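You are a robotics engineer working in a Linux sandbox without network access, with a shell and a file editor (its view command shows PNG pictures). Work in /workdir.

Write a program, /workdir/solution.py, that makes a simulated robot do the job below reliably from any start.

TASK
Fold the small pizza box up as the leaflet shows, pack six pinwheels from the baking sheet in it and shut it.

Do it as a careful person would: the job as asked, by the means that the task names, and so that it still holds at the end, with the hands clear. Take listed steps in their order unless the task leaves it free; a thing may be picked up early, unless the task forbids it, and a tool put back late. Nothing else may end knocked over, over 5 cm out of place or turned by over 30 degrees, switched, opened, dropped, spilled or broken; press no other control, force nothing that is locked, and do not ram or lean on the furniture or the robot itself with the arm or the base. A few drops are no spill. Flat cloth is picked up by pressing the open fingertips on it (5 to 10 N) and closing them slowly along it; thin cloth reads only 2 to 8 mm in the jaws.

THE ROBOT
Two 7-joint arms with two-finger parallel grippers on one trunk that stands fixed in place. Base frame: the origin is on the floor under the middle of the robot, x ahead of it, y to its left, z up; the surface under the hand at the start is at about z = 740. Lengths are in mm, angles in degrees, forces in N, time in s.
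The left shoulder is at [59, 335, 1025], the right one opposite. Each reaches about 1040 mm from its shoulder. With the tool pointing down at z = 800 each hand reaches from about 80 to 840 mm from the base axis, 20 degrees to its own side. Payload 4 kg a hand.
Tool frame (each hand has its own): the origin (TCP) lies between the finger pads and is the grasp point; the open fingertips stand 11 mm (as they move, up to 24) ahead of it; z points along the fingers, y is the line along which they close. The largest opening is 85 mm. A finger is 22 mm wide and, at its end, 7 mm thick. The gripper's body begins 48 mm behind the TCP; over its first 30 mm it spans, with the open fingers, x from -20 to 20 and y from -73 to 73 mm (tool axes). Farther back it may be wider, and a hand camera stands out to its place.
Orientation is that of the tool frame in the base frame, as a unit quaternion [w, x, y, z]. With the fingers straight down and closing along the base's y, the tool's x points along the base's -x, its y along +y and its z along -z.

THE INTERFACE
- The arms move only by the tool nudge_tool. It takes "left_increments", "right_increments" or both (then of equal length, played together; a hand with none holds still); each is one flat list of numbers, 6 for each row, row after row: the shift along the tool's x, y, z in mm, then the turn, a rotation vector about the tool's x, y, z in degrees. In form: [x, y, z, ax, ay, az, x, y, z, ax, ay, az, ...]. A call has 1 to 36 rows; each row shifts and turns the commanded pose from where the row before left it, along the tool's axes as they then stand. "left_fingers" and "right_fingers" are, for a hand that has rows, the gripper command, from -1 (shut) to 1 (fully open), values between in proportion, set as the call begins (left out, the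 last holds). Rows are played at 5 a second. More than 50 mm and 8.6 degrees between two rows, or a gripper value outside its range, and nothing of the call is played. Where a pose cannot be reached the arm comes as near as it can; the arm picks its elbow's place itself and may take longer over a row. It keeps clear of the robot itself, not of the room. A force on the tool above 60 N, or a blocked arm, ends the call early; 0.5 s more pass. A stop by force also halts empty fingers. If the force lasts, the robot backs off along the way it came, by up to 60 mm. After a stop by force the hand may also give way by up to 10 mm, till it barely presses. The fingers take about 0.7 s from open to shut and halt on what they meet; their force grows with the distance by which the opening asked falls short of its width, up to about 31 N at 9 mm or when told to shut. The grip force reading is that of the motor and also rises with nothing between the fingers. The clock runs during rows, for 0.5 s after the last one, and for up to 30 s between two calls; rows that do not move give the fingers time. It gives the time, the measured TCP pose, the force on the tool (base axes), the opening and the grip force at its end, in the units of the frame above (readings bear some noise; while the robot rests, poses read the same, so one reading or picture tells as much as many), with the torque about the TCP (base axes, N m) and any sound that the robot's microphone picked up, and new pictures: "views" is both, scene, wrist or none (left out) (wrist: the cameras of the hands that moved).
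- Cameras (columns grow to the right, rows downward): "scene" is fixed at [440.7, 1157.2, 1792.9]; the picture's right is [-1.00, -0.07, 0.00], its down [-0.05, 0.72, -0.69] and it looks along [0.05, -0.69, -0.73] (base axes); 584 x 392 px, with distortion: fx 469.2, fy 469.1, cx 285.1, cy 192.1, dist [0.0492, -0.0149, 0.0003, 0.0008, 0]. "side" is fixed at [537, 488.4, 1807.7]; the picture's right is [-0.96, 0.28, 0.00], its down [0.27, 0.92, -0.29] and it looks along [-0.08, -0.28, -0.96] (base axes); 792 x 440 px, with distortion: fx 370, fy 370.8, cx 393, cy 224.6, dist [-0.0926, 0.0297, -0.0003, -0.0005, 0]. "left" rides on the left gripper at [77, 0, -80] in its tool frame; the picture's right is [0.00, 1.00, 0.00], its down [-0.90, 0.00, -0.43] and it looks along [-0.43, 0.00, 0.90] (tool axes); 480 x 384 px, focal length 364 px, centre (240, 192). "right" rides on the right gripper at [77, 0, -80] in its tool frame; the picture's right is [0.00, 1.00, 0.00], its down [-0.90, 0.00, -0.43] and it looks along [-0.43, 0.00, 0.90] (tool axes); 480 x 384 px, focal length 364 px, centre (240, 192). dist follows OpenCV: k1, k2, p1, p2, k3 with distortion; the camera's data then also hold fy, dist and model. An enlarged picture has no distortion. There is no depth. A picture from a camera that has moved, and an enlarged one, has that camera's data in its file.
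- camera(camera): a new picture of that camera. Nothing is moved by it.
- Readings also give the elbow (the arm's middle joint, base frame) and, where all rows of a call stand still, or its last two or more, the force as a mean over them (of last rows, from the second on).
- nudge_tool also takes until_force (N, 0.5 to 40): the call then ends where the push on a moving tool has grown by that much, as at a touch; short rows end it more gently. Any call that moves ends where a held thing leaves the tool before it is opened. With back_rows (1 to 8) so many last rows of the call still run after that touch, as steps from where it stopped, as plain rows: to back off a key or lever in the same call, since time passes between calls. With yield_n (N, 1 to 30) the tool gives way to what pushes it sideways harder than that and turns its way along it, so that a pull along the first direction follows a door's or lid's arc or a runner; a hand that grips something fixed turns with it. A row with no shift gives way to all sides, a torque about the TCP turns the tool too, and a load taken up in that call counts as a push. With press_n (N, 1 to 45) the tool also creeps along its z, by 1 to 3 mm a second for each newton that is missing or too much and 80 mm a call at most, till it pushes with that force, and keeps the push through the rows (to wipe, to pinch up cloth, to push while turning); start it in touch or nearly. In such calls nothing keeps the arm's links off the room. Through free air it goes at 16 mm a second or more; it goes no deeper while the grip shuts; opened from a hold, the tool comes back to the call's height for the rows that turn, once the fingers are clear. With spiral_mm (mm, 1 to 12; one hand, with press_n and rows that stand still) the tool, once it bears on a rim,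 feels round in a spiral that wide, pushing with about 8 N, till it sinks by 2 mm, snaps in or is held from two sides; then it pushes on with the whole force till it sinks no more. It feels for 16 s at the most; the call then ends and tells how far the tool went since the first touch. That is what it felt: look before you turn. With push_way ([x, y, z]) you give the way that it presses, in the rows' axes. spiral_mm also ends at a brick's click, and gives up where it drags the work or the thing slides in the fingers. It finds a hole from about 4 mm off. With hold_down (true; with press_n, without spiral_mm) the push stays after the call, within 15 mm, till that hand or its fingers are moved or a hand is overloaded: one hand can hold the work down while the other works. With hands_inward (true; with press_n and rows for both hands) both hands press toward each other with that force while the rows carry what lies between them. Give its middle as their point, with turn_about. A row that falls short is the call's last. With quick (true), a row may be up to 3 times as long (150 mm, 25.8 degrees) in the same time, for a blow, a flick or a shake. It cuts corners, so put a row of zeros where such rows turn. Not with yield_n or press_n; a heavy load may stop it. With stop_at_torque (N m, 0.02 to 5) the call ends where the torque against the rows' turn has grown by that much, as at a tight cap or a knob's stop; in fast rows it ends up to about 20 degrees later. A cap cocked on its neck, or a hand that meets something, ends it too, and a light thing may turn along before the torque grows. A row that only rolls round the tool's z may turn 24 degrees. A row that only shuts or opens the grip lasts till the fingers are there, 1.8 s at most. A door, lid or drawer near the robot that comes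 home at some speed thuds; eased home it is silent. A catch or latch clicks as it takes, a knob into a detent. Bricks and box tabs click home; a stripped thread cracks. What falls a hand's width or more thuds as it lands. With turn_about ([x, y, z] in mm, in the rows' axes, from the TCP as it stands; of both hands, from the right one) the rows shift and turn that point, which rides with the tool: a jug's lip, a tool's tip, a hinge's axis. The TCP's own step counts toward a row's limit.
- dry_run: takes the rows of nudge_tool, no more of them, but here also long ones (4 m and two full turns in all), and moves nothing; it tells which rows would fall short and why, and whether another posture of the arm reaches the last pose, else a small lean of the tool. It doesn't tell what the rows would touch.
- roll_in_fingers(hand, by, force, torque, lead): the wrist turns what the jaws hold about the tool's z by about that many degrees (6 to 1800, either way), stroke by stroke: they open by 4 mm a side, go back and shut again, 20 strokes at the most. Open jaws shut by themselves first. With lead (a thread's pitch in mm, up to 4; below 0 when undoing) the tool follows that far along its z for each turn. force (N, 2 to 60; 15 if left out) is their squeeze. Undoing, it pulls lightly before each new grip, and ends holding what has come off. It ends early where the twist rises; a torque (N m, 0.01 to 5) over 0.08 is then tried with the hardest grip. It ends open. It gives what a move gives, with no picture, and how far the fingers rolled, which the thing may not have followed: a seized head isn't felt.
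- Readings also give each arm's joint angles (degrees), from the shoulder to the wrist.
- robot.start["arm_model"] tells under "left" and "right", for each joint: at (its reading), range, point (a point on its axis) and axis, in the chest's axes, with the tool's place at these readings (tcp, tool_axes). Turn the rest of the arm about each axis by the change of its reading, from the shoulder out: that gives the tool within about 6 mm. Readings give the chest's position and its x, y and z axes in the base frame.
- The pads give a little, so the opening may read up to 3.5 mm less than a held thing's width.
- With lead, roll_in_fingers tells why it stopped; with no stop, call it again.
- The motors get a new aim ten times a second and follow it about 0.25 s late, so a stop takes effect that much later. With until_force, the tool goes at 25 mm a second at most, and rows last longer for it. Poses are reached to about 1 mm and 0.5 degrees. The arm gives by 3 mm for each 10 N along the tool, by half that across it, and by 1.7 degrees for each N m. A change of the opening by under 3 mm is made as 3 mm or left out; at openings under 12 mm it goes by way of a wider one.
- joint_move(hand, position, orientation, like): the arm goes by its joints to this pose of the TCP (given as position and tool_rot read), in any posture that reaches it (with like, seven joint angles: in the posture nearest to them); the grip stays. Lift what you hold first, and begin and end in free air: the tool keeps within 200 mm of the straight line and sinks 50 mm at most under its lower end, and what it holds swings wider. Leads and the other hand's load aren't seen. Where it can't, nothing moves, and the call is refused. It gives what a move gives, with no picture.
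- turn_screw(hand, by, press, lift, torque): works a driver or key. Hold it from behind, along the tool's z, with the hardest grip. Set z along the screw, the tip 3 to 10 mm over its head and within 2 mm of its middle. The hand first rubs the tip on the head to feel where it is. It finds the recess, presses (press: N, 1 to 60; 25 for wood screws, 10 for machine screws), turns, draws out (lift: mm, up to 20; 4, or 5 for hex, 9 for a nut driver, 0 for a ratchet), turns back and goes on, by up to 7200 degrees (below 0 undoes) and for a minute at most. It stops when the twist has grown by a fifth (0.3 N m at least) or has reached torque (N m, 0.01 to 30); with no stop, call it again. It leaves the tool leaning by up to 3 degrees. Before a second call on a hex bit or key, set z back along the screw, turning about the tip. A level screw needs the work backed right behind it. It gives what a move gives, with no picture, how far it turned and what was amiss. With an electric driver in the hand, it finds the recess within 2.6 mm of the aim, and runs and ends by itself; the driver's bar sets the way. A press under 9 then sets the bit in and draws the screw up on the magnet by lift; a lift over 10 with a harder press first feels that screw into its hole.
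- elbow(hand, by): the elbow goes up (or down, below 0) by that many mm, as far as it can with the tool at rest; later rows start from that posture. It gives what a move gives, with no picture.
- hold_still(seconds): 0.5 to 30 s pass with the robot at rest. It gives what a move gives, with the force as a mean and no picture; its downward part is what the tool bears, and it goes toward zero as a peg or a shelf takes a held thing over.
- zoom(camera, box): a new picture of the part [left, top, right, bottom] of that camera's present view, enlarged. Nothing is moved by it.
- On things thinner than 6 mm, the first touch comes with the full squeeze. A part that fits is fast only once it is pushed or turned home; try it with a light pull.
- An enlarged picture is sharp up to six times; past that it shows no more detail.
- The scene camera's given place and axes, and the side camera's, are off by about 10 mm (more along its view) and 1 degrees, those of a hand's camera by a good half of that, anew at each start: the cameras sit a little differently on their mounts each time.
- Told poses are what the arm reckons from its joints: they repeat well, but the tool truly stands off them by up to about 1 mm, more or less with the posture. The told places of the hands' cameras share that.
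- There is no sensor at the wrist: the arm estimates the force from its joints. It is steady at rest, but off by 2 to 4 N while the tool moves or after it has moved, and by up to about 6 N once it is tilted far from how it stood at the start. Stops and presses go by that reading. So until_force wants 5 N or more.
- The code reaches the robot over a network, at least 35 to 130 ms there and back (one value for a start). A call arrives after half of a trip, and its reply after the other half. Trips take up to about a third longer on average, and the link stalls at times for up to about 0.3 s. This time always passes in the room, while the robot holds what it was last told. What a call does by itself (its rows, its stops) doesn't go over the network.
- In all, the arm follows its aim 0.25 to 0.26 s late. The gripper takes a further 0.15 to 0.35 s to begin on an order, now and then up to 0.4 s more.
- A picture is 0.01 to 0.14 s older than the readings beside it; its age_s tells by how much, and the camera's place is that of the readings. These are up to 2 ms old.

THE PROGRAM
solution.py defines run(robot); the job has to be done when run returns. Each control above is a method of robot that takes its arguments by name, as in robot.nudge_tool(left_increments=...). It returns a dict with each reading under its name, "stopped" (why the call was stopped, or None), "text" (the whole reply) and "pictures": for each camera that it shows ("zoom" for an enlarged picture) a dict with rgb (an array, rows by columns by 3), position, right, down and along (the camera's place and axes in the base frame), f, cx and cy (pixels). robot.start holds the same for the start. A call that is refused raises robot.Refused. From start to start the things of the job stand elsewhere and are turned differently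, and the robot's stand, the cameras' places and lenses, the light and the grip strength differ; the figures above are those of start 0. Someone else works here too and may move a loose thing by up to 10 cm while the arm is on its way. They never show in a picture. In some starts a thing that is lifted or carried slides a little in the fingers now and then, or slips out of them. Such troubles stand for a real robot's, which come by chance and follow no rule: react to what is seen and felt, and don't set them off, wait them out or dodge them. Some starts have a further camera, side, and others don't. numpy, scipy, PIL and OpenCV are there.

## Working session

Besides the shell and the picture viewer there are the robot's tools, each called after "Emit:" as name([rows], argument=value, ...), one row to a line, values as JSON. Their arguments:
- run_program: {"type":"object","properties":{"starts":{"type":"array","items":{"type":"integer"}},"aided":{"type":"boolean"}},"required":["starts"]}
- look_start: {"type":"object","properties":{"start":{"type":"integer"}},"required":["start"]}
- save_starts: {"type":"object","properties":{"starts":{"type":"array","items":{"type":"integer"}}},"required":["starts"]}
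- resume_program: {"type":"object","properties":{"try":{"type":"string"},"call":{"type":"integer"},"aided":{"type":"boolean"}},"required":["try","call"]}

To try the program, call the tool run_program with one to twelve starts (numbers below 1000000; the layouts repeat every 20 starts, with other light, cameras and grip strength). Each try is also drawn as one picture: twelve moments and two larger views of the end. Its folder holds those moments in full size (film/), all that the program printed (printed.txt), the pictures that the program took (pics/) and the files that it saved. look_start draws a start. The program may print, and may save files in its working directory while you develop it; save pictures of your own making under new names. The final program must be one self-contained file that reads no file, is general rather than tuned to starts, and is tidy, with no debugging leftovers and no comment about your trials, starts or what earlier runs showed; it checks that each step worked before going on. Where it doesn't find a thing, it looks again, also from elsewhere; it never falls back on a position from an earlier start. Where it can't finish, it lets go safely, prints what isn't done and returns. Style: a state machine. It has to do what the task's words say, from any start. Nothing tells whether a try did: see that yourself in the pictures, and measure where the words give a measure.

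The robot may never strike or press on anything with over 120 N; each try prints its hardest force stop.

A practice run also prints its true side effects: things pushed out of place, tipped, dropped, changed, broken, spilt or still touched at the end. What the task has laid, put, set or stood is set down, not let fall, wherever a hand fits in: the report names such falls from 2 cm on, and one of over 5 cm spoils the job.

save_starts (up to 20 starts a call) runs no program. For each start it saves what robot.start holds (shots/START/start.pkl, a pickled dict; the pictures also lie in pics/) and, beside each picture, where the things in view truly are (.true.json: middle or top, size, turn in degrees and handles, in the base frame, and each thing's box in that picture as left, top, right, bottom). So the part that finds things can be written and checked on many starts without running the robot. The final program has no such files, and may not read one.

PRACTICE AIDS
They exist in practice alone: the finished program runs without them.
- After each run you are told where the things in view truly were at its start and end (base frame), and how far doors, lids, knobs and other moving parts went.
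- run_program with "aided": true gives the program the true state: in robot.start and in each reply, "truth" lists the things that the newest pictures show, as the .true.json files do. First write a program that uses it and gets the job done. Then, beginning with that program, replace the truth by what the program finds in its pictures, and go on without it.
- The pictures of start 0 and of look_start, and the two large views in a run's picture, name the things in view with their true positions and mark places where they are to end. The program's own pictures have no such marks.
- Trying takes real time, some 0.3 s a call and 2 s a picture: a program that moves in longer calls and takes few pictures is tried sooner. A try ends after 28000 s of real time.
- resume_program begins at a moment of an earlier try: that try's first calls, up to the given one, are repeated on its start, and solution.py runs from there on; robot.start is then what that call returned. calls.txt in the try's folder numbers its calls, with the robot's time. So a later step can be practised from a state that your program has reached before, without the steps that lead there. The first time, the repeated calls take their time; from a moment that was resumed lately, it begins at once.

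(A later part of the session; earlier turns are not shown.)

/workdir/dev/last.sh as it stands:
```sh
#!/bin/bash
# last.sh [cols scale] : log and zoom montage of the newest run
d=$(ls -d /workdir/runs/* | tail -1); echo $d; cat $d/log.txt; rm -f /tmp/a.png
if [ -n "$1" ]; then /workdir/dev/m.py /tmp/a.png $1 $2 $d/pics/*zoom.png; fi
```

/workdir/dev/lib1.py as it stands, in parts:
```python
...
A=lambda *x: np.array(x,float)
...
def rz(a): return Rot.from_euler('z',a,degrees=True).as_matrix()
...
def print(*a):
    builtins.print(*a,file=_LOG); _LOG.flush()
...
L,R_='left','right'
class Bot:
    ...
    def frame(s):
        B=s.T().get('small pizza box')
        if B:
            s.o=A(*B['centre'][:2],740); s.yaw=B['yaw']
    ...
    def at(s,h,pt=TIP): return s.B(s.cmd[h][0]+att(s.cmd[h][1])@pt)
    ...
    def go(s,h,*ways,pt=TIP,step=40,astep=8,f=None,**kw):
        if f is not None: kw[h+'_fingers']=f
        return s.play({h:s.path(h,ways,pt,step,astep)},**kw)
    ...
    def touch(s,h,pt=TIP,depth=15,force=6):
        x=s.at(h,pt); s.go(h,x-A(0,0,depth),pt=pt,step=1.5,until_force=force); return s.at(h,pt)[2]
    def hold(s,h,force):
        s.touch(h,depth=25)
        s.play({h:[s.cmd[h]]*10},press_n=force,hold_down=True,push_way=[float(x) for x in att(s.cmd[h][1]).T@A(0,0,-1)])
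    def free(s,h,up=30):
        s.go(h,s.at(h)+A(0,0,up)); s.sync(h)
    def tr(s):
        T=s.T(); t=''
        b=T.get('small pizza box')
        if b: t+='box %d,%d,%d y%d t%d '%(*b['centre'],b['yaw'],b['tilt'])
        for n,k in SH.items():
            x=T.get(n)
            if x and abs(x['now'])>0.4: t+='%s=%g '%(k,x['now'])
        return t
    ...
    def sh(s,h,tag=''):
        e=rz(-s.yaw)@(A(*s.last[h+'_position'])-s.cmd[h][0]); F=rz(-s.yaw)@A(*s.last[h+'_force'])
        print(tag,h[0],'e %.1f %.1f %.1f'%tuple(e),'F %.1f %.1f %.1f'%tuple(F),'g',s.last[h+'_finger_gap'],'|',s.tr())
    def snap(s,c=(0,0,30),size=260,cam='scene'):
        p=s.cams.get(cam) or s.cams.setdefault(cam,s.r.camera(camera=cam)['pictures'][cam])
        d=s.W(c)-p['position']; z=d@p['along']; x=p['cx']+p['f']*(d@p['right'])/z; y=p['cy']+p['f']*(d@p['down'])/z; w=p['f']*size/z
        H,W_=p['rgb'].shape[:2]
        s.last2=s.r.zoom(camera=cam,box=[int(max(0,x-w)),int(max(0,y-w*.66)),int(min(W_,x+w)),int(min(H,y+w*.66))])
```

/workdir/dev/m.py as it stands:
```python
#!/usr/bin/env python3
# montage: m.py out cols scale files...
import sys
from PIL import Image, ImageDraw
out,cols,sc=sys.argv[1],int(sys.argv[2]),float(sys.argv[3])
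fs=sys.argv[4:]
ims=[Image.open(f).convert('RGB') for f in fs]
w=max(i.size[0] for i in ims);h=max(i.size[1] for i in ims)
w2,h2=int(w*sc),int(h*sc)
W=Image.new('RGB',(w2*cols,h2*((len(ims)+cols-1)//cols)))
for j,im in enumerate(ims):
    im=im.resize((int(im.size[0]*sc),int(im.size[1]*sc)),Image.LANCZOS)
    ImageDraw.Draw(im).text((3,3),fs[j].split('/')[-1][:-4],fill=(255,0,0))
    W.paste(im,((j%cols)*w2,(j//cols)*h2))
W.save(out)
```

```bash
cd /workdir
cat >> dev/lib1.py <<'E'
def tipz(g): return 24-(56.9-math.sqrt(57.15**2-(g/2-4.9)**2))*13/13.9
def fcmd(g): return g/42.5-1
def pad(gap,roll,n):
    """tool point: inner tip edge of the finger that stands on side n"""
    y=rz(roll)@A(0,1,0); return A(0,gap/2*np.sign(y[:2]@n),tipz(gap))
def fold_panel(b,h,hinge,n,Lp,roll,angle,lean2=(0,0),gap=45,dwell=7,push=11,r=None):
    n=A(*n); hinge=A(*hinge); pt=pad(gap,roll,n); r=r or Lp-12
    a0=A(*(8*n),roll)
    P=lambda d,z,a=a0:(*(hinge+n*d),z,*a)
    b.go(h,P(Lp+6,90),P(Lp+6,8),pt=pt,f=fcmd(gap))
    z=b.touch(h,pt)-.5
    b.go(h,P(Lp-push,z),pt=pt,step=2); b.sh(h,'pushed')
    ways=[]
    for a in range(4,57,4):
        t=math.radians(a); c=push*min(1,(70-a)/45)
        ways.append(P(Lp*math.cos(t)-c*math.cos(t/2),z+Lp*math.sin(t)-c*math.sin(t/2)))
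    b.go(h,*ways,pt=pt,step=5); b.sh(h,'lifted')
    b.go(h,P(Lp+6,Lp*.7),P(Lp+6,Lp*.4-10),pt=pt,step=12); b.sh(h,'released')
    def arc(a):
        t=math.radians(a); k=min(1,max(0,(a-70)/50)); att_=a0+k*A(*lean2,0)
        if a<80: return P(Lp*math.cos(t)+1.5*math.sin(t),1.5+Lp*math.sin(t)-(Lp-r),att_)
        return P(r*math.cos(t)+1.5*math.sin(t),1.5+r*math.sin(t)-1.5*math.cos(t),att_)
    b.go(h,*[arc(a) for a in list(range(25,angle,7))+[angle]],pt=pt,step=8); b.sh(h,'over')
    b.last=b.r.hold_still(seconds=dwell); b.sh(h,'dwelt')
    b.go(h,*[arc(a) for a in range(angle-12,65,-12)],pt=pt,step=12)
    x=b.at(h,pt); b.go(h,x+A(*(4*n),0),x+A(*(4*n),60),pt=pt); print('set',b.tr())
def fold_ear(b,h,su,sv,roll,lean,angle=152,r=40,side=83,dwell=7):
    """su: side (+-1), sv: end (+-1); a shut finger, upright, circles the ear's hinge"""
    z=16; u0=96.5+(z+12)/math.tan(math.radians(side))
    def P(a,off=0,z=z):
        t=math.radians(a); e=A(-su*math.sin(t),sv*math.cos(t)); nrm=A(su*math.cos(t),sv*math.sin(t))
        X=(rz(roll)@A(1,0,0))[:2]; Y=(rz(roll)@A(0,1,0))[:2]
        half=max(11*abs(nrm@X)+6.5*abs(nrm@Y),6.5*abs(nrm@X)+13*abs(nrm@Y))
        return (*(A(su*u0,sv*98.2)+r*e+nrm*(1.5+half+off)),z,*lean,roll)
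    b.go(h,P(0,8,100),P(0,8),f=-1)
    b.go(h,*[P(a) for a in list(range(0,angle,10))+[angle]],step=9); b.sh(h,'ear over')
    b.last=b.r.hold_still(seconds=dwell)
    b.go(h,*[P(a) for a in range(angle-15,70,-15)],P(75,3),P(75,3,100),step=16); print('set',b.tr())
E
cat dev/lib1.py > solution.py; cat >> solution.py <<'E'
def run(robot):
    b=Bot(robot)
    b.go(R_,(-40,-40,150,-10,-30,-20),(-40,-40,15),f=-1); b.hold(R_,40)
    b.go(L,(120,40,220,6,0,270),views='both'); b.frame()
    fold_panel(b,L,(96.5,-10),(1,0),49.6,270,141,lean2=(8,15))
    b.free(R_,60); b.go(R_,(-100,-150,180,0,0,-90))
    b.go(L,(30,40,150,10,30,270),(30,40,15),f=-1); b.hold(L,40); b.frame()
    fold_panel(b,R_,(-96.5,0),(-1,0),49.6,-90,141,lean2=(-8,-15)); b.frame()
    fold_ear(b,R_,-1,-1,-90,(0,-5)); b.frame()
    fold_ear(b,R_,1,-1,-90,(0,-5))
    b.go(R_,(0,-260,200,0,0,-90),views='both')
    b.snap()
E
```

```text
(no output)
```

Emit:
run_program(starts=[7], aided=true)

```text
start 7: the program ran to its end; ended at 122 s after 37 calls; force stops 0; side effects: pizzabox is still touched; picture: runs/014_start7/film.png
truly, at the start (base frame, mm): small pizza box middle [453.0, 176.0, 741.0], turned 0.0 degrees; pinwheel middle [374.0, -187.0, 755.0], turned 144.0 degrees; small pizza box inside top [453.0, 178.0, 743.0], turned 0.0 degrees; pinwheel middle [408.0, -294.0, 755.0], turned 133.0 degrees; pinwheel middle [480.0, -151.0, 755.0], turned -162.0 degrees; pinwheel middle [444.0, -222.0, 755.0], turned -23.0 degrees; pinwheel middle [338.0, -259.0, 755.0], turned -109.0 degrees; pinwheel middle [410.0, -116.0, 755.0], turned -106.0 degrees; small pizza box right front ear middle [574.0, 48.0, 741.0], turned to -0.0 degrees (shut 90.0, open 0.0); small pizza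 box right side middle [575.0, 176.0, 741.0], turned to 0.0 degrees (shut 90.0, open 0.0); small pizza box front wall middle [453.0, 50.0, 741.0], turned to -0.0 degrees (shut 90.0, open 0.0); small pizza box wall top middle [452.0, 22.0, 741.0], turned to -0.0 degrees (shut 90.0, open 0.0); small pizza box inner wall middle [452.0, -5.0, 741.0], turned to 0.0 degrees (shut 90.0, open 0.0); pizza box leaflet middle [775.0, 113.0, 873.0], turned -94.0 degrees; baking sheet middle [409.0, -205.0, 744.0], turned 153.0 degrees; box of yellow cornmeal middle [835.0, -330.0, 825.0], turned -100.0 degrees
truly, at the end (base frame, mm): small pizza box middle [458.0, 178.0, 741.0], turned 0.0 degrees; pinwheel middle [374.0, -187.0, 755.0], turned 144.0 degrees; small pizza box inside top [458.0, 179.0, 743.0], turned 0.0 degrees; pinwheel middle [408.0, -294.0, 755.0], turned 133.0 degrees; pinwheel middle [480.0, -151.0, 755.0], turned -162.0 degrees; pinwheel middle [444.0, -222.0, 755.0], turned -23.0 degrees; pinwheel middle [338.0, -259.0, 755.0], turned -109.0 degrees; pinwheel middle [410.0, -116.0, 755.0], turned -106.0 degrees; small pizza box back wall middle [458.0, 304.0, 742.0], turned to 0.0 degrees (shut 90.0, open 0.0); small pizza box right side middle [579.0, 177.0, 747.0], turned to 11.7 degrees (shut 90.0, open 0.0); small pizza box right back ear middle [579.0, 303.0, 746.0], turned to 0.0 degrees (shut 90.0, open 0.0); small pizza box left side middle [337.0, 178.0, 742.0], turned to 0.2 degrees (shut 90.0, open 0.0); small pizza box left back ear middle [337.0, 304.0, 742.0], turned to 0.0 degrees (shut 90.0, open 0.0); small pizza box front wall middle [457.0, 51.0, 742.0], turned to 0.0 degrees (shut 90.0, open 0.0); small pizza box lid middle [459.0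, 425.0, 742.0], turned to -0.0 degrees (shut 90.0, open 0.0); small pizza box right front ear middle [578.0, 50.0, 746.0], turned to -0.0 degrees (shut 90.0, open 0.0)
truly, parts that move: small pizza box right front ear turns from 90 (shut) to 0 (open) degrees: -0 at the start, -0 to -0 on the way, -0 at the end; small pizza box right side turns from 90 (shut) to 0 (open) degrees: 0 at the start, 0 to 11.8 on the way, 11.7 at the end; small pizza box front wall turns from 90 (shut) to 0 (open) degrees: -0 at the start, -0 to -0 on the way, 0 at the end; small pizza box wall top turns from 90 (shut) to 0 (open) degrees: -0 at the start, -0 to -0 on the way, -0 at the end; small pizza box inner wall turns from 90 (shut) to 0 (open) degrees: 0 at the start, 0 to 0 on the way, -0 at the end; small pizza box left side turns from 90 (shut) to 0 (open) degrees: 0 at the start, 0 to 0.2 on the way, 0.2 at the end; small pizza box left front ear turns from 90 (shut) to 0 (open) degrees: -0 at the start, -0 to -0 on the way, 0 at the end; small pizza box back wall turns from 90 (shut) to 0 (open) degrees: -0 at the start, -0 to -0 on the way, 0 at the end
```

```bash
/workdir/dev/last.sh; cd /workdir; d=$(ls -d runs/* | tail -1); dev/m.py /tmp/a.png 2 0.9 $(ls $d/pics/*right.png | tail -1) $d/pics/*zoom.png; tail -1 $d/calls.txt
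```

```text
/workdir/runs/014_start7
pushed l e 7.4 1.1 2.9 F 13.5 1.3 -2.3 g 47.2 | box 455,179,741 y0 t0 RS=3.4 
lifted l e -0.4 0.7 0.3 F 0.0 -0.3 -1.7 g 45.1 | box 454,179,741 y0 t0 RS=10.7 
released l e -0.7 0.9 -0.8 F -1.1 -1.1 0.7 g 45.1 | box 454,179,741 y0 t0 RS=10.7 
over l e -0.6 0.9 -0.3 F 0.1 -0.4 -1.0 g 45.1 | box 454,179,741 y0 t0 RS=11.8 
dwelt l e -0.7 0.9 -0.4 F 0.2 -0.4 -0.8 g 45.1 | box 455,180,741 y0 t0 RS=11.8 
set box 455,180,741 y0 t0 RS=11.8 
SHORT right 24.4 [30.4, 43.5, -21.3, 110.6, 50.8, -0.6, 66.7] [-1.5, 0.0, 0.9] []
pushed r e -8.2 0.4 0.1 F -9.7 -1.2 3.5 g 46.4 | box 455,178,741 y0 t0 RS=11.8 
lifted r e -1.1 -0.6 -0.7 F -0.9 1.2 1.4 g 45.1 | box 457,178,741 y0 t0 RS=11.7 
released r e -1.1 -0.2 -1.2 F -0.7 0.7 2.3 g 45.1 | box 457,178,741 y0 t0 RS=11.7 
over r e -1.8 -0.4 -0.7 F -3.0 0.2 0.8 g 45.1 | box 457,178,741 y0 t0 RS=11.7 
dwelt r e -2.0 -0.6 -0.7 F -2.9 0.2 0.7 g 45.1 | box 457,178,741 y0 t0 RS=11.7 
set box 457,178,741 y0 t0 RS=11.7 
ear over r e -1.6 -0.1 -0.4 F 0.5 0.4 0.0 g 0.0 | box 457,178,741 y0 t0 RS=11.7 
set box 458,178,741 y0 t0 RS=11.7 
ear over r e -1.8 -0.3 -1.3 F -2.0 -1.5 -0.8 g 0.0 | box 458,178,741 y0 t0 RS=11.7 
set box 458,178,741 y0 t0 RS=11.7 
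37 122.3 s zoom
```

View /tmp/a.png

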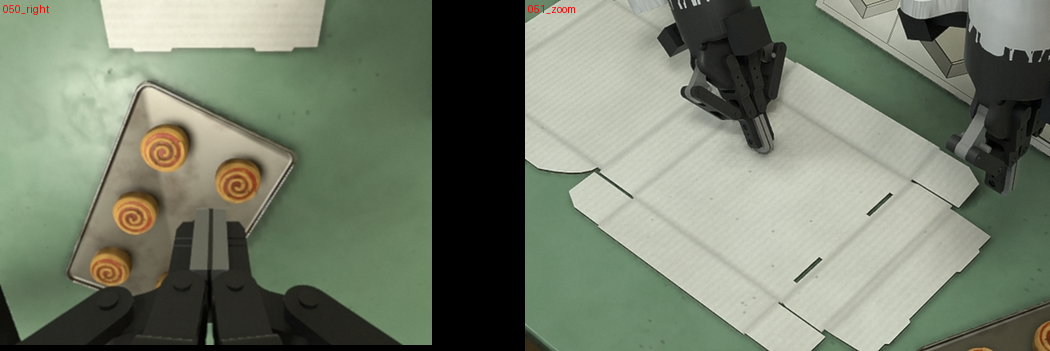

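```bash
cd /workdir && cat dev/lib1.py && ls runs dev
```

```text
import numpy as np, math, json, builtins
from scipy.spatial.transform import Rotation as Rot
A=lambda *x: np.array(x,float)
def qR(q): return Rot.from_quat([q[1],q[2],q[3],q[0]]).as_matrix()
def rz(a): return Rot.from_euler('z',a,degrees=True).as_matrix()
DOWN=np.diag([-1.,1,-1])
TIP=A(0,0,24)
def att(a): return Rot.from_rotvec([-a[1],a[0],0],degrees=True).as_matrix()@rz(a[2])@DOWN
def unatt(R,near):
    up=-R[:,2]; s=math.hypot(up[0],up[1]); k=math.degrees(math.atan2(s,up[2]))/max(s,1e-9)
    a=A(up[0]*k,up[1]*k,0); M=Rot.from_rotvec([-a[1],a[0],0],degrees=True).as_matrix().T@R@DOWN
    r=math.degrees(math.atan2(M[1,0],M[0,0])); a[2]=near+(r-near+180)%360-180; return a
_LOG=open('log.txt','w')
def print(*a):
    builtins.print(*a,file=_LOG); _LOG.flush()
SH={'left side':'LS','right side':'RS','left front ear':'LFE','right front ear':'RFE','left back ear':'LBE','right back ear':'RBE','front wall':'FW','wall top':'WT','inner wall':'IW','back wall':'BW','lid':'LID','left lid wing':'LW','right lid wing':'RW','lid flap':'FL'}
L,R_='left','right'
class Bot:
    def __init__(s,robot):
        s.r=robot; s.last=robot.start; s.cmd={}; s.seen={}; s.cams={k:v for k,v in robot.start['pictures'].items() if k in('scene','side')}
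        for h in(L,R_):
            q7=s.last[h+'_joint angles'][6]
            s.sync(h,(145-q7)*(1 if h==L else -1))
        s.T(); s.frame()
    def T(s):
        t=s.last.get('truth') or []
        if isinstance(t,dict): t=t['things']
        s.seen={x['name'].replace('small pizza box ',''):x for x in t}; return s.seen
    def frame(s):
        B=s.T().get('small pizza box')
        if B:
            s.o=A(*B['centre'][:2],740); s.yaw=B['yaw']
    def W(s,p): return s.o+rz(s.yaw)@A(*p)
    def B(s,p): return rz(-s.yaw)@(p-s.o)
    def Wa(s,a): return A(*(rz(s.yaw)@A(a[0],a[1],0))[:2],a[2]+s.yaw)
    def sync(s,h,near=None):
        s.cmd[h]=(A(*s.last[h+'_position']),unatt(qR(s.last[h+'_tool_rot']),s.cmd[h][1][2] if near is None else near))
    def at(s,h,pt=TIP): return s.B(s.cmd[h][0]+att(s.cmd[h][1])@pt)
    def path(s,h,ways,pt=TIP,step=40,astep=8):
        p,a=s.cmd[h]; x=p+att(a)@pt; out=[]
        for w in ways:
            x1=s.W(w[:3]); a1=s.Wa(w[3:]) if len(w)>3 else a
            ang=np.linalg.norm(a1-a)*1.03
            n=max(1,math.ceil(max((np.linalg.norm(x1-x)+math.radians(ang)*np.linalg.norm(pt)*.5)/step,ang/astep)))
            for k in range(1,n+1):
                ak=a+(a1-a)*k/n; out.append((x+(x1-x)*k/n-att(ak)@pt,ak))
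            x,a=x1,a1
        return out
    def play(s,paths,**kw):
        n=max(len(p) for p in paths.values())
        for i in range(0,n,36):
            arg={}
            for h,path in paths.items():
                p,a=s.cmd[h]; R=att(a); inc=[]
                for k in range(i,min(n,i+36)):
                    q,a=path[min(k,len(path)-1)]; S=att(a)
                    inc+=list(R.T@(q-p))+list(Rot.from_matrix(R.T@S).as_rotvec(degrees=True))
                    p,R=q,S
                arg[h+'_increments']=[float(x) for x in inc]; s.cmd[h]=(p,a)
            k2=dict(kw)
            if i+36<n: k2.pop('views',None)
            s.last=s.r.nudge_tool(**arg,**k2)
            if s.last['stopped']:
                if 'as much as was asked' not in s.last['stopped']: print('STOP',s.last['stopped'][:200])
                for h in paths: s.sync(h)
                break
        for h in paths:
            e=np.linalg.norm(s.cmd[h][0]-s.last[h+'_position'])
            if e>10: print('SHORT',h,round(e,1),s.last[h+'_joint angles'],s.last[h+'_force'],[l for l in s.last['text'].split('\n') if ':' not in l[:26] and 'allow' not in l])
        return s.last
    def go(s,h,*ways,pt=TIP,step=40,astep=8,f=None,**kw):
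        if f is not None: kw[h+'_fingers']=f
        return s.play({h:s.path(h,ways,pt,step,astep)},**kw)
    def grip(s,h,f,n=4): return s.play({h:[s.cmd[h]]*n},**{h+'_fingers':f})
    def touch(s,h,pt=TIP,depth=15,force=6):
        x=s.at(h,pt); s.go(h,x-A(0,0,depth),pt=pt,step=1.5,until_force=force); return s.at(h,pt)[2]
    def hold(s,h,force):
        s.touch(h,depth=25)
        s.play({h:[s.cmd[h]]*10},press_n=force,hold_down=True,push_way=[float(x) for x in att(s.cmd[h][1]).T@A(0,0,-1)])
    def free(s,h,up=30):
        s.go(h,s.at(h)+A(0,0,up)); s.sync(h)
    def tr(s):
        T=s.T(); t=''
        b=T.get('small pizza box')
        if b: t+='box %d,%d,%d y%d t%d '%(*b['centre'],b['yaw'],b['tilt'])
        for n,k in SH.items():
            x=T.get(n)
            if x and abs(x['now'])>0.4: t+='%s=%g '%(k,x['now'])
        return t
    def ang(s,n): return s.T()[n]['now']
    def sh(s,h,tag=''):
        e=rz(-s.yaw)@(A(*s.last[h+'_position'])-s.cmd[h][0]); F=rz(-s.yaw)@A(*s.last[h+'_force'])
        print(tag,h[0],'e %.1f %.1f %.1f'%tuple(e),'F %.1f %.1f %.1f'%tuple(F),'g',s.last[h+'_finger_gap'],'|',s.tr())
    def snap(s,c=(0,0,30),size=260,cam='scene'):
        p=s.cams.get(cam) or s.cams.setdefault(cam,s.r.camera(camera=cam)['pictures'][cam])
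        d=s.W(c)-p['position']; z=d@p['along']; x=p['cx']+p['f']*(d@p['right'])/z; y=p['cy']+p['f']*(d@p['down'])/z; w=p['f']*size/z
        H,W_=p['rgb'].shape[:2]
        s.last2=s.r.zoom(camera=cam,box=[int(max(0,x-w)),int(max(0,y-w*.66)),int(min(W_,x+w)),int(min(H,y+w*.66))])
def tipz(g): return 24-(56.9-math.sqrt(57.15**2-(g/2-4.9)**2))*13/13.9
def fcmd(g): return g/42.5-1
def pad(gap,roll,n):
    """tool point: inner tip edge of the finger that stands on side n"""
    y=rz(roll)@A(0,1,0); return A(0,gap/2*np.sign(y[:2]@n),tipz(gap))
def fold_panel(b,h,hinge,n,Lp,roll,angle,lean2=(0,0),gap=45,dwell=7,push=11,r=None):
    n=A(*n); hinge=A(*hinge); pt=pad(gap,roll,n); r=r or Lp-12
    a0=A(*(8*n),roll)
    P=lambda d,z,a=a0:(*(hinge+n*d),z,*a)
    b.go(h,P(Lp+6,90),P(Lp+6,8),pt=pt,f=fcmd(gap))
    z=b.touch(h,pt)-.5
    b.go(h,P(Lp-push,z),pt=pt,step=2); b.sh(h,'pushed')
    ways=[]
    for a in range(4,57,4):
        t=math.radians(a); c=push*min(1,(70-a)/45)
        ways.append(P(Lp*math.cos(t)-c*math.cos(t/2),z+Lp*math.sin(t)-c*math.sin(t/2)))
    b.go(h,*ways,pt=pt,step=5); b.sh(h,'lifted')
    b.go(h,P(Lp+6,Lp*.7),P(Lp+6,Lp*.4-10),pt=pt,step=12); b.sh(h,'released')
    def arc(a):
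        t=math.radians(a); k=min(1,max(0,(a-70)/50)); att_=a0+k*A(*lean2,0)
        if a<80: return P(Lp*math.cos(t)+1.5*math.sin(t),1.5+Lp*math.sin(t)-(Lp-r),att_)
        return P(r*math.cos(t)+1.5*math.sin(t),1.5+r*math.sin(t)-1.5*math.cos(t),att_)
    b.go(h,*[arc(a) for a in list(range(25,angle,7))+[angle]],pt=pt,step=8); b.sh(h,'over')
    b.last=b.r.hold_still(seconds=dwell); b.sh(h,'dwelt')
    b.go(h,*[arc(a) for a in range(angle-12,65,-12)],pt=pt,step=12)
    x=b.at(h,pt); b.go(h,x+A(*(4*n),0),x+A(*(4*n),60),pt=pt); print('set',b.tr())
def fold_ear(b,h,su,sv,roll,lean,angle=152,r=40,side=83,dwell=7):
    """su: side (+-1), sv: end (+-1); a shut finger, upright, circles the ear's hinge"""
    z=16; u0=96.5+(z+12)/math.tan(math.radians(side))
    def P(a,off=0,z=z):
        t=math.radians(a); e=A(-su*math.sin(t),sv*math.cos(t)); nrm=A(su*math.cos(t),sv*math.sin(t))
        X=(rz(roll)@A(1,0,0))[:2]; Y=(rz(roll)@A(0,1,0))[:2]
        half=max(11*abs(nrm@X)+6.5*abs(nrm@Y),6.5*abs(nrm@X)+13*abs(nrm@Y))
        return (*(A(su*u0,sv*98.2)+r*e+nrm*(1.5+half+off)),z,*lean,roll)
    b.go(h,P(0,8,100),P(0,8),f=-1)
    b.go(h,*[P(a) for a in list(range(0,angle,10))+[angle]],step=9); b.sh(h,'ear over')
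    b.last=b.r.hold_still(seconds=dwell)
    b.go(h,*[P(a) for a in range(angle-15,70,-15)],P(75,3),P(75,3,100),step=16); print('set',b.tr())
dev:
kin.py
last.sh
lib0.py
lib1.py
m.py
rect.py

runs:
002_start10
003_start10
004_start7
005_start7
006_start7
007_start7
008_start7
009_start7
010_start7
011_start7
012_start7
013_start7
014_start7
```

```bash
cd /workdir && tail -n 60 solution.py; cat dev/last.sh; ls start0/pics; nproc; free -g
```

```text
        return t
    def ang(s,n): return s.T()[n]['now']
    def sh(s,h,tag=''):
        e=rz(-s.yaw)@(A(*s.last[h+'_position'])-s.cmd[h][0]); F=rz(-s.yaw)@A(*s.last[h+'_force'])
        print(tag,h[0],'e %.1f %.1f %.1f'%tuple(e),'F %.1f %.1f %.1f'%tuple(F),'g',s.last[h+'_finger_gap'],'|',s.tr())
    def snap(s,c=(0,0,30),size=260,cam='scene'):
        p=s.cams.get(cam) or s.cams.setdefault(cam,s.r.camera(camera=cam)['pictures'][cam])
        d=s.W(c)-p['position']; z=d@p['along']; x=p['cx']+p['f']*(d@p['right'])/z; y=p['cy']+p['f']*(d@p['down'])/z; w=p['f']*size/z
        H,W_=p['rgb'].shape[:2]
        s.last2=s.r.zoom(camera=cam,box=[int(max(0,x-w)),int(max(0,y-w*.66)),int(min(W_,x+w)),int(min(H,y+w*.66))])
def tipz(g): return 24-(56.9-math.sqrt(57.15**2-(g/2-4.9)**2))*13/13.9
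def fcmd(g): return g/42.5-1
def pad(gap,roll,n):
    """tool point: inner tip edge of the finger that stands on side n"""
    y=rz(roll)@A(0,1,0); return A(0,gap/2*np.sign(y[:2]@n),tipz(gap))
def fold_panel(b,h,hinge,n,Lp,roll,angle,lean2=(0,0),gap=45,dwell=7,push=11,r=None):
    n=A(*n); hinge=A(*hinge); pt=pad(gap,roll,n); r=r or Lp-12
    a0=A(*(8*n),roll)
    P=lambda d,z,a=a0:(*(hinge+n*d),z,*a)
    b.go(h,P(Lp+6,90),P(Lp+6,8),pt=pt,f=fcmd(gap))
    z=b.touch(h,pt)-.5
    b.go(h,P(Lp-push,z),pt=pt,step=2); b.sh(h,'pushed')
    ways=[]
    for a in range(4,57,4):
        t=math.radians(a); c=push*min(1,(70-a)/45)
        ways.append(P(Lp*math.cos(t)-c*math.cos(t/2),z+Lp*math.sin(t)-c*math.sin(t/2)))
    b.go(h,*ways,pt=pt,step=5); b.sh(h,'lifted')
    b.go(h,P(Lp+6,Lp*.7),P(Lp+6,Lp*.4-10),pt=pt,step=12); b.sh(h,'released')
    def arc(a):
        t=math.radians(a); k=min(1,max(0,(a-70)/50)); att_=a0+k*A(*lean2,0)
        if a<80: return P(Lp*math.cos(t)+1.5*math.sin(t),1.5+Lp*math.sin(t)-(Lp-r),att_)
        return P(r*math.cos(t)+1.5*math.sin(t),1.5+r*math.sin(t)-1.5*math.cos(t),att_)
    b.go(h,*[arc(a) for a in list(range(25,angle,7))+[angle]],pt=pt,step=8); b.sh(h,'over')
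    b.last=b.r.hold_still(seconds=dwell); b.sh(h,'dwelt')
    b.go(h,*[arc(a) for a in range(angle-12,65,-12)],pt=pt,step=12)
    x=b.at(h,pt); b.go(h,x+A(*(4*n),0),x+A(*(4*n),60),pt=pt); print('set',b.tr())
def fold_ear(b,h,su,sv,roll,lean,angle=152,r=40,side=83,dwell=7):
    """su: side (+-1), sv: end (+-1); a shut finger, upright, circles the ear's hinge"""
    z=16; u0=96.5+(z+12)/math.tan(math.radians(side))
    def P(a,off=0,z=z):
        t=math.radians(a); e=A(-su*math.sin(t),sv*math.cos(t)); nrm=A(su*math.cos(t),sv*math.sin(t))
        X=(rz(roll)@A(1,0,0))[:2]; Y=(rz(roll)@A(0,1,0))[:2]
        half=max(11*abs(nrm@X)+6.5*abs(nrm@Y),6.5*abs(nrm@X)+13*abs(nrm@Y))
        return (*(A(su*u0,sv*98.2)+r*e+nrm*(1.5+half+off)),z,*lean,roll)
    b.go(h,P(0,8,100),P(0,8),f=-1)
    b.go(h,*[P(a) for a in list(range(0,angle,10))+[angle]],step=9); b.sh(h,'ear over')
    b.last=b.r.hold_still(seconds=dwell)
    b.go(h,*[P(a) for a in range(angle-15,70,-15)],P(75,3),P(75,3,100),step=16); print('set',b.tr())
def run(robot):
    b=Bot(robot)
    b.go(R_,(-40,-40,150,-10,-30,-20),(-40,-40,15),f=-1); b.hold(R_,40)
    b.go(L,(120,40,220,6,0,270),views='both'); b.frame()
    fold_panel(b,L,(96.5,-10),(1,0),49.6,270,141,lean2=(8,15))
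    b.free(R_,60); b.go(R_,(-100,-150,180,0,0,-90))
    b.go(L,(30,40,150,10,30,270),(30,40,15),f=-1); b.hold(L,40); b.frame()
    fold_panel(b,R_,(-96.5,0),(-1,0),49.6,-90,141,lean2=(-8,-15)); b.frame()
    fold_ear(b,R_,-1,-1,-90,(0,-5)); b.frame()
    fold_ear(b,R_,1,-1,-90,(0,-5))
    b.go(R_,(0,-260,200,0,0,-90),views='both')
    b.snap()
#!/bin/bash
# last.sh [cols scale] : log and zoom montage of the newest run
d=$(ls -d /workdir/runs/* | tail -1); echo $d; cat $d/log.txt; rm -f /tmp/a.png
if [ -n "$1" ]; then /workdir/dev/m.py /tmp/a.png $1 $2 $d/pics/*zoom.png; fi
000_left.json
000_left.png
000_right.json
000_right.png
000_scene.json
000_scene.png
000_side.json
000_side.png
2
               total        used        free      shared  buff/cache   available
Mem:               3           0           3           0           0           3
Swap:              0           0           0
```

View /workdir/start0/pics/000_scene.png

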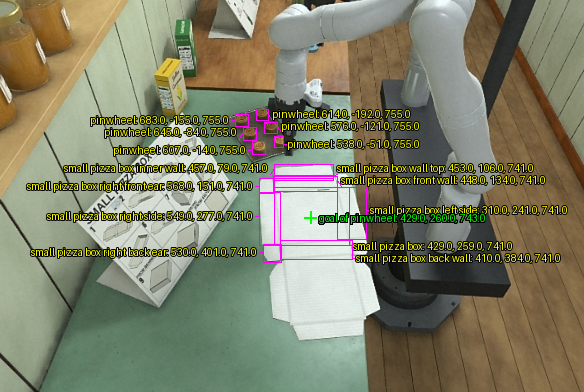

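View /workdir/start0/pics/000_side.png

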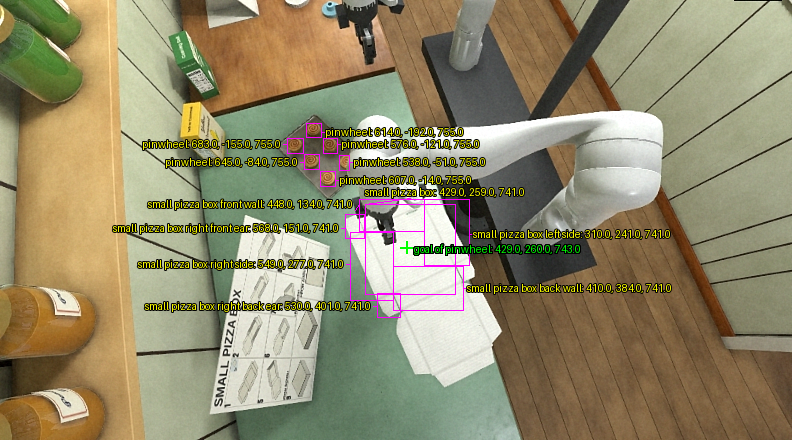

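```bash
cd /workdir && ls runs/014_start7 runs/014_start7/pics runs/003_start10/pics; cat runs/014_start7/log.txt; cat runs/012_start7/log.txt; cat shots/7/pics/000_side.true.json | head -c 3500
```

```text
runs/003_start10/pics:
000_left.json
000_left.png
000_right.json
000_right.png
000_scene.json
000_scene.png
000_side.json
000_side.png
001_left.json
001_left.png
002_zoom.json
002_zoom.png
003_zoom.json
003_zoom.png
004_zoom.json
004_zoom.png
005_zoom.json
005_zoom.png
006_zoom.json
006_zoom.png
007_left.json
007_left.png
008_zoom.json
008_zoom.png
009_zoom.json
009_zoom.png
010_zoom.json
010_zoom.png
011_zoom.json
011_zoom.png
012_left.json
012_left.png
014_zoom.json
014_zoom.png
015_zoom.json
015_zoom.png
016_zoom.json
016_zoom.png
017_zoom.json
017_zoom.png

runs/014_start7:
calls.txt
film
film.png
log.txt
pics
printed.txt
solution.py

runs/014_start7/pics:
000_left.json
000_left.png
000_right.json
000_right.png
000_scene.json
000_scene.png
000_side.json
000_side.png
005_left.json
005_left.png
005_scene.json
005_scene.png
050_right.json
050_right.png
050_scene.json
050_scene.png
051_zoom.json
051_zoom.png
pushed l e 7.4 1.1 2.9 F 13.5 1.3 -2.3 g 47.2 | box 455,179,741 y0 t0 RS=3.4 
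lifted l e -0.4 0.7 0.3 F 0.0 -0.3 -1.7 g 45.1 | box 454,179,741 y0 t0 RS=10.7 
released l e -0.7 0.9 -0.8 F -1.1 -1.1 0.7 g 45.1 | box 454,179,741 y0 t0 RS=10.7 
over l e -0.6 0.9 -0.3 F 0.1 -0.4 -1.0 g 45.1 | box 454,179,741 y0 t0 RS=11.8 
dwelt l e -0.7 0.9 -0.4 F 0.2 -0.4 -0.8 g 45.1 | box 455,180,741 y0 t0 RS=11.8 
set box 455,180,741 y0 t0 RS=11.8 
SHORT right 24.4 [30.4, 43.5, -21.3, 110.6, 50.8, -0.6, 66.7] [-1.5, 0.0, 0.9] []
pushed r e -8.2 0.4 0.1 F -9.7 -1.2 3.5 g 46.4 | box 455,178,741 y0 t0 RS=11.8 
lifted r e -1.1 -0.6 -0.7 F -0.9 1.2 1.4 g 45.1 | box 457,178,741 y0 t0 RS=11.7 
released r e -1.1 -0.2 -1.2 F -0.7 0.7 2.3 g 45.1 | box 457,178,741 y0 t0 RS=11.7 
over r e -1.8 -0.4 -0.7 F -3.0 0.2 0.8 g 45.1 | box 457,178,741 y0 t0 RS=11.7 
dwelt r e -2.0 -0.6 -0.7 F -2.9 0.2 0.7 g 45.1 | box 457,178,741 y0 t0 RS=11.7 
set box 457,178,741 y0 t0 RS=11.7 
ear over r e -1.6 -0.1 -0.4 F 0.5 0.4 0.0 g 0.0 | box 457,178,741 y0 t0 RS=11.7 
set box 458,178,741 y0 t0 RS=11.7 
ear over r e -1.8 -0.3 -1.3 F -2.0 -1.5 -0.8 g 0.0 | box 458,178,741 y0 t0 RS=11.7 
set box 458,178,741 y0 t0 RS=11.7 
z -0.046759837999388765
pushed l e 7.8 0.6 2.8 F 16.0 0.2 -2.4 g 85.7 | box 454,178,741 y0 t0 RS=2.9 
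up3 l e 7.8 0.9 2.2 F 15.6 -0.7 -4.0 g 85.7 | box 453,178,741 y0 t0 RS=5.7 
up5 l e 7.9 1.2 2.0 F 16.0 -0.6 -3.4 g 85.7 | box 453,178,741 y0 t0 RS=7.9 
up7 l e 8.0 1.3 1.5 F 16.2 -0.6 -2.8 g 85.7 | box 453,178,741 y0 t0 RS=9.8 
up10 l e 8.2 1.5 1.4 F 16.9 -0.4 -4.1 g 85.7 | box 453,178,741 y0 t0 RS=13 
up13 l e 8.1 1.4 1.5 F 16.8 -0.3 -3.1 g 85.7 | box 453,178,741 y0 t0 RS=17.3 
up17 l e 8.1 1.5 2.4 F 16.2 0.5 -2.1 g 85.7 | box 453,178,741 y0 t0 RS=23.2 
up21 l e 7.5 1.6 3.1 F 14.8 -0.2 0.2 g 85.7 | box 453,178,741 y0 t0 RS=29.5 
up25 l e 6.6 1.8 4.1 F 12.9 0.5 0.0 g 85.7 | box 453,178,741 y0 t0 RS=36.6 
up30 l e 6.7 1.7 3.6 F 12.6 0.8 2.1 g 85.7 | box 453,178,741 y0 t0 RS=43.3 
 r e -0.2 1.3 -1.7 F -9.2 -9.2 39.8 g 0.0 | box 453,178,741 y0 t0 RS=43.3 
SHORT left 14.4 [34.8, 46.8, 26.6, 90.2, -25.6, 52.6, -88.5] ['right_still pressing with: 40', "left joints allow a turn about the tool's z of: [330.0, -100.0]"]
push 110 l e 11.0 1.7 9.2 F 15.1 1.3 9.8 g 85.7 | box 453,179,741 y0 t0 RS=56.4 
   back box 453,179,741 y0 t0 RS=35.5 
SHORT left 19.0 [36.0, 44.7, 26.8, 93.8, -25.5, 50.2, -88.6] ['right_still pressing with: 40', "left joints allow a turn about the tool's z of: [330.0, -100.0]"]
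push 96 l e 12.1 1.6 14.6 F 12.1 1.8 21.6 g 85.7 | box 453,179,741 y0 t0 RS=72.2 
   back box 453,179,741 y0 t0 RS=36.6 
push 88 l e -0.1 0.2 1.9 F 3.1 0.1 3.5 g 86.3 | box 453,179,741 y0 t0 RS=109.4 
   back box 453,179,741 y0 t0 RS=53 
push 80 l e 2.0 1.0 -1.2 F 7.2 0.2 -2.7 g 85.7 | box 453,179,741 y0 t0 RS=116.9 
   back box 453,179,741 y0 t0 RS=57.9 
push 72 l e 2.0 0.9 -0.4 F 6.5 0.4 0.2 g 85.7 | box 453,179,741 y0 t0 RS=128.1 
   back box 453,179,741 y0 t0 RS=64.3 
10 s box 454,179,741 y0 t0 RS=64.3 
30 s box 454,180,741 y0 t0 RS=64.3 
{"time_s": 0.0, "things": [{"name": "small pizza box", "centre": [453.0, 176.0, 741.0], "size": [193.0, 203.0, 3.0], "yaw": 0.0, "tilt": 0, "foot_top_z": [740.0, 743.0], "box": [346, 144, 440, 227]}, {"name": "pinwheel", "centre": [374.0, -187.0, 755.0], "size": [45.0, 44.0, 23.0], "yaw": 144.0, "tilt": 0, "foot_top_z": [744.0, 767.0], "box": [397, 313, 416, 332]}, {"name": "small pizza box inside", "top": [453.0, 178.0, 743.0], "size": [166.0, 166.0], "yaw": 0.0}, {"name": "pinwheel", "centre": [408.0, -294.0, 755.0], "size": [45.0, 44.0, 23.0], "yaw": 133.0, "tilt": 0, "foot_top_z": [744.0, 767.0], "box": [425, 351, 445, 371]}, {"name": "pinwheel", "centre": [480.0, -151.0, 755.0], "size": [45.0, 44.0, 23.0], "yaw": -162.0, "tilt": 0, "foot_top_z": [744.0, 767.0], "box": [434, 285, 453, 304]}, {"name": "pinwheel", "centre": [444.0, -222.0, 755.0], "size": [45.0, 44.0, 23.0], "yaw": -23.0, "tilt": 0, "foot_top_z": [744.0, 767.0], "box": [430, 318, 449, 337]}, {"name": "pinwheel", "centre": [338.0, -259.0, 755.0], "size": [45.0, 44.0, 23.0], "yaw": -109.0, "tilt": 0, "foot_top_z": [744.0, 767.0], "box": [393, 346, 412, 365]}, {"name": "pinwheel", "centre": [410.0, -116.0, 755.0], "size": [45.0, 44.0, 23.0], "yaw": -106.0, "tilt": 0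, "foot_top_z": [744.0, 767.0], "box": [403, 280, 421, 299]}, {"name": "small pizza box right front ear", "centre": [574.0, 48.0, 741.0], "handles": [[569.0, 26.0, 741.0]], "moves": "turns", "axis": [-1.0, 0.01, 0.0], "pivot": [575.0, 78.0, 741.0], "now": -0.0, "shut_open": [90.0, 0.0], "box": [441, 199, 461, 225]}, {"name": "small pizza box right side", "centre": [575.0, 176.0, 741.0], "moves": "turns", "axis": [-0.01, -1.0, 0.0], "pivot": [550.0, 176.0, 741.0], "now": 0.0, "shut_open": [90.0, 0.0], "box": [421, 142, 457, 205]}, {"name": "small pizza box front wall", "centre": [453.0, 50.0, 741.0], "moves": "turns", "axis": [-1.0, 0.01, 0.0], "pivot": [453.0, 75.0, 741.0], "now": -0.0, "shut_open": [90.0, 0.0], "box": [368, 206, 446, 245]}, {"name": "small pizza box wall top", "centre": [452.0, 22.0, 741.0], "moves": "turns", "axis": [-1.0, 0.01, 0.0], "pivot": [452.0, 26.0, 741.0], "now": -0.0, "shut_open": [90.0, 0.0], "box": [375, 223, 445, 246]}, {"name": "small pizza box inner wall", "centre": [452.0, -5.0, 741.0], "handles": [[452.0, -21.0, 741.0]], "moves": "turns", "axis": [-1.0, 0.01, 0.0], "pivot": [452.0, 19.0, 741.0], "now": 0.0, "shut_open": [90.0, 0.0], "box": [376, 225, 450, 264]}, {"name": "pizza box leaflet", "centre": [775.0, 113.0, 873.0], "size": [420.0, 193.0, 265.0], "yaw": -94.0, "tilt": 0, "foot_top_z": [740.0, 1005.0], "box": [465, 38, 595, 251]}, {"name": "baking sheet", "centre": [409.0, -205.0, 744.0], "size": [170.0, 260.0, 8.0], "yaw": 153.0, "tilt": 0, "foot_top_z": [740.0, 748.0], "box": [380, 269, 464, 385]}, {"name": "box of yellow cornmeal", "centre": [835.0, -330.0, 825.0], "size": [110.0, 50.0, 170.0], "yaw": -100.0, "tilt": 0, "foot_top_z": [740.0, 910.0], "box": [587, 282, 647, 343]}]}
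```

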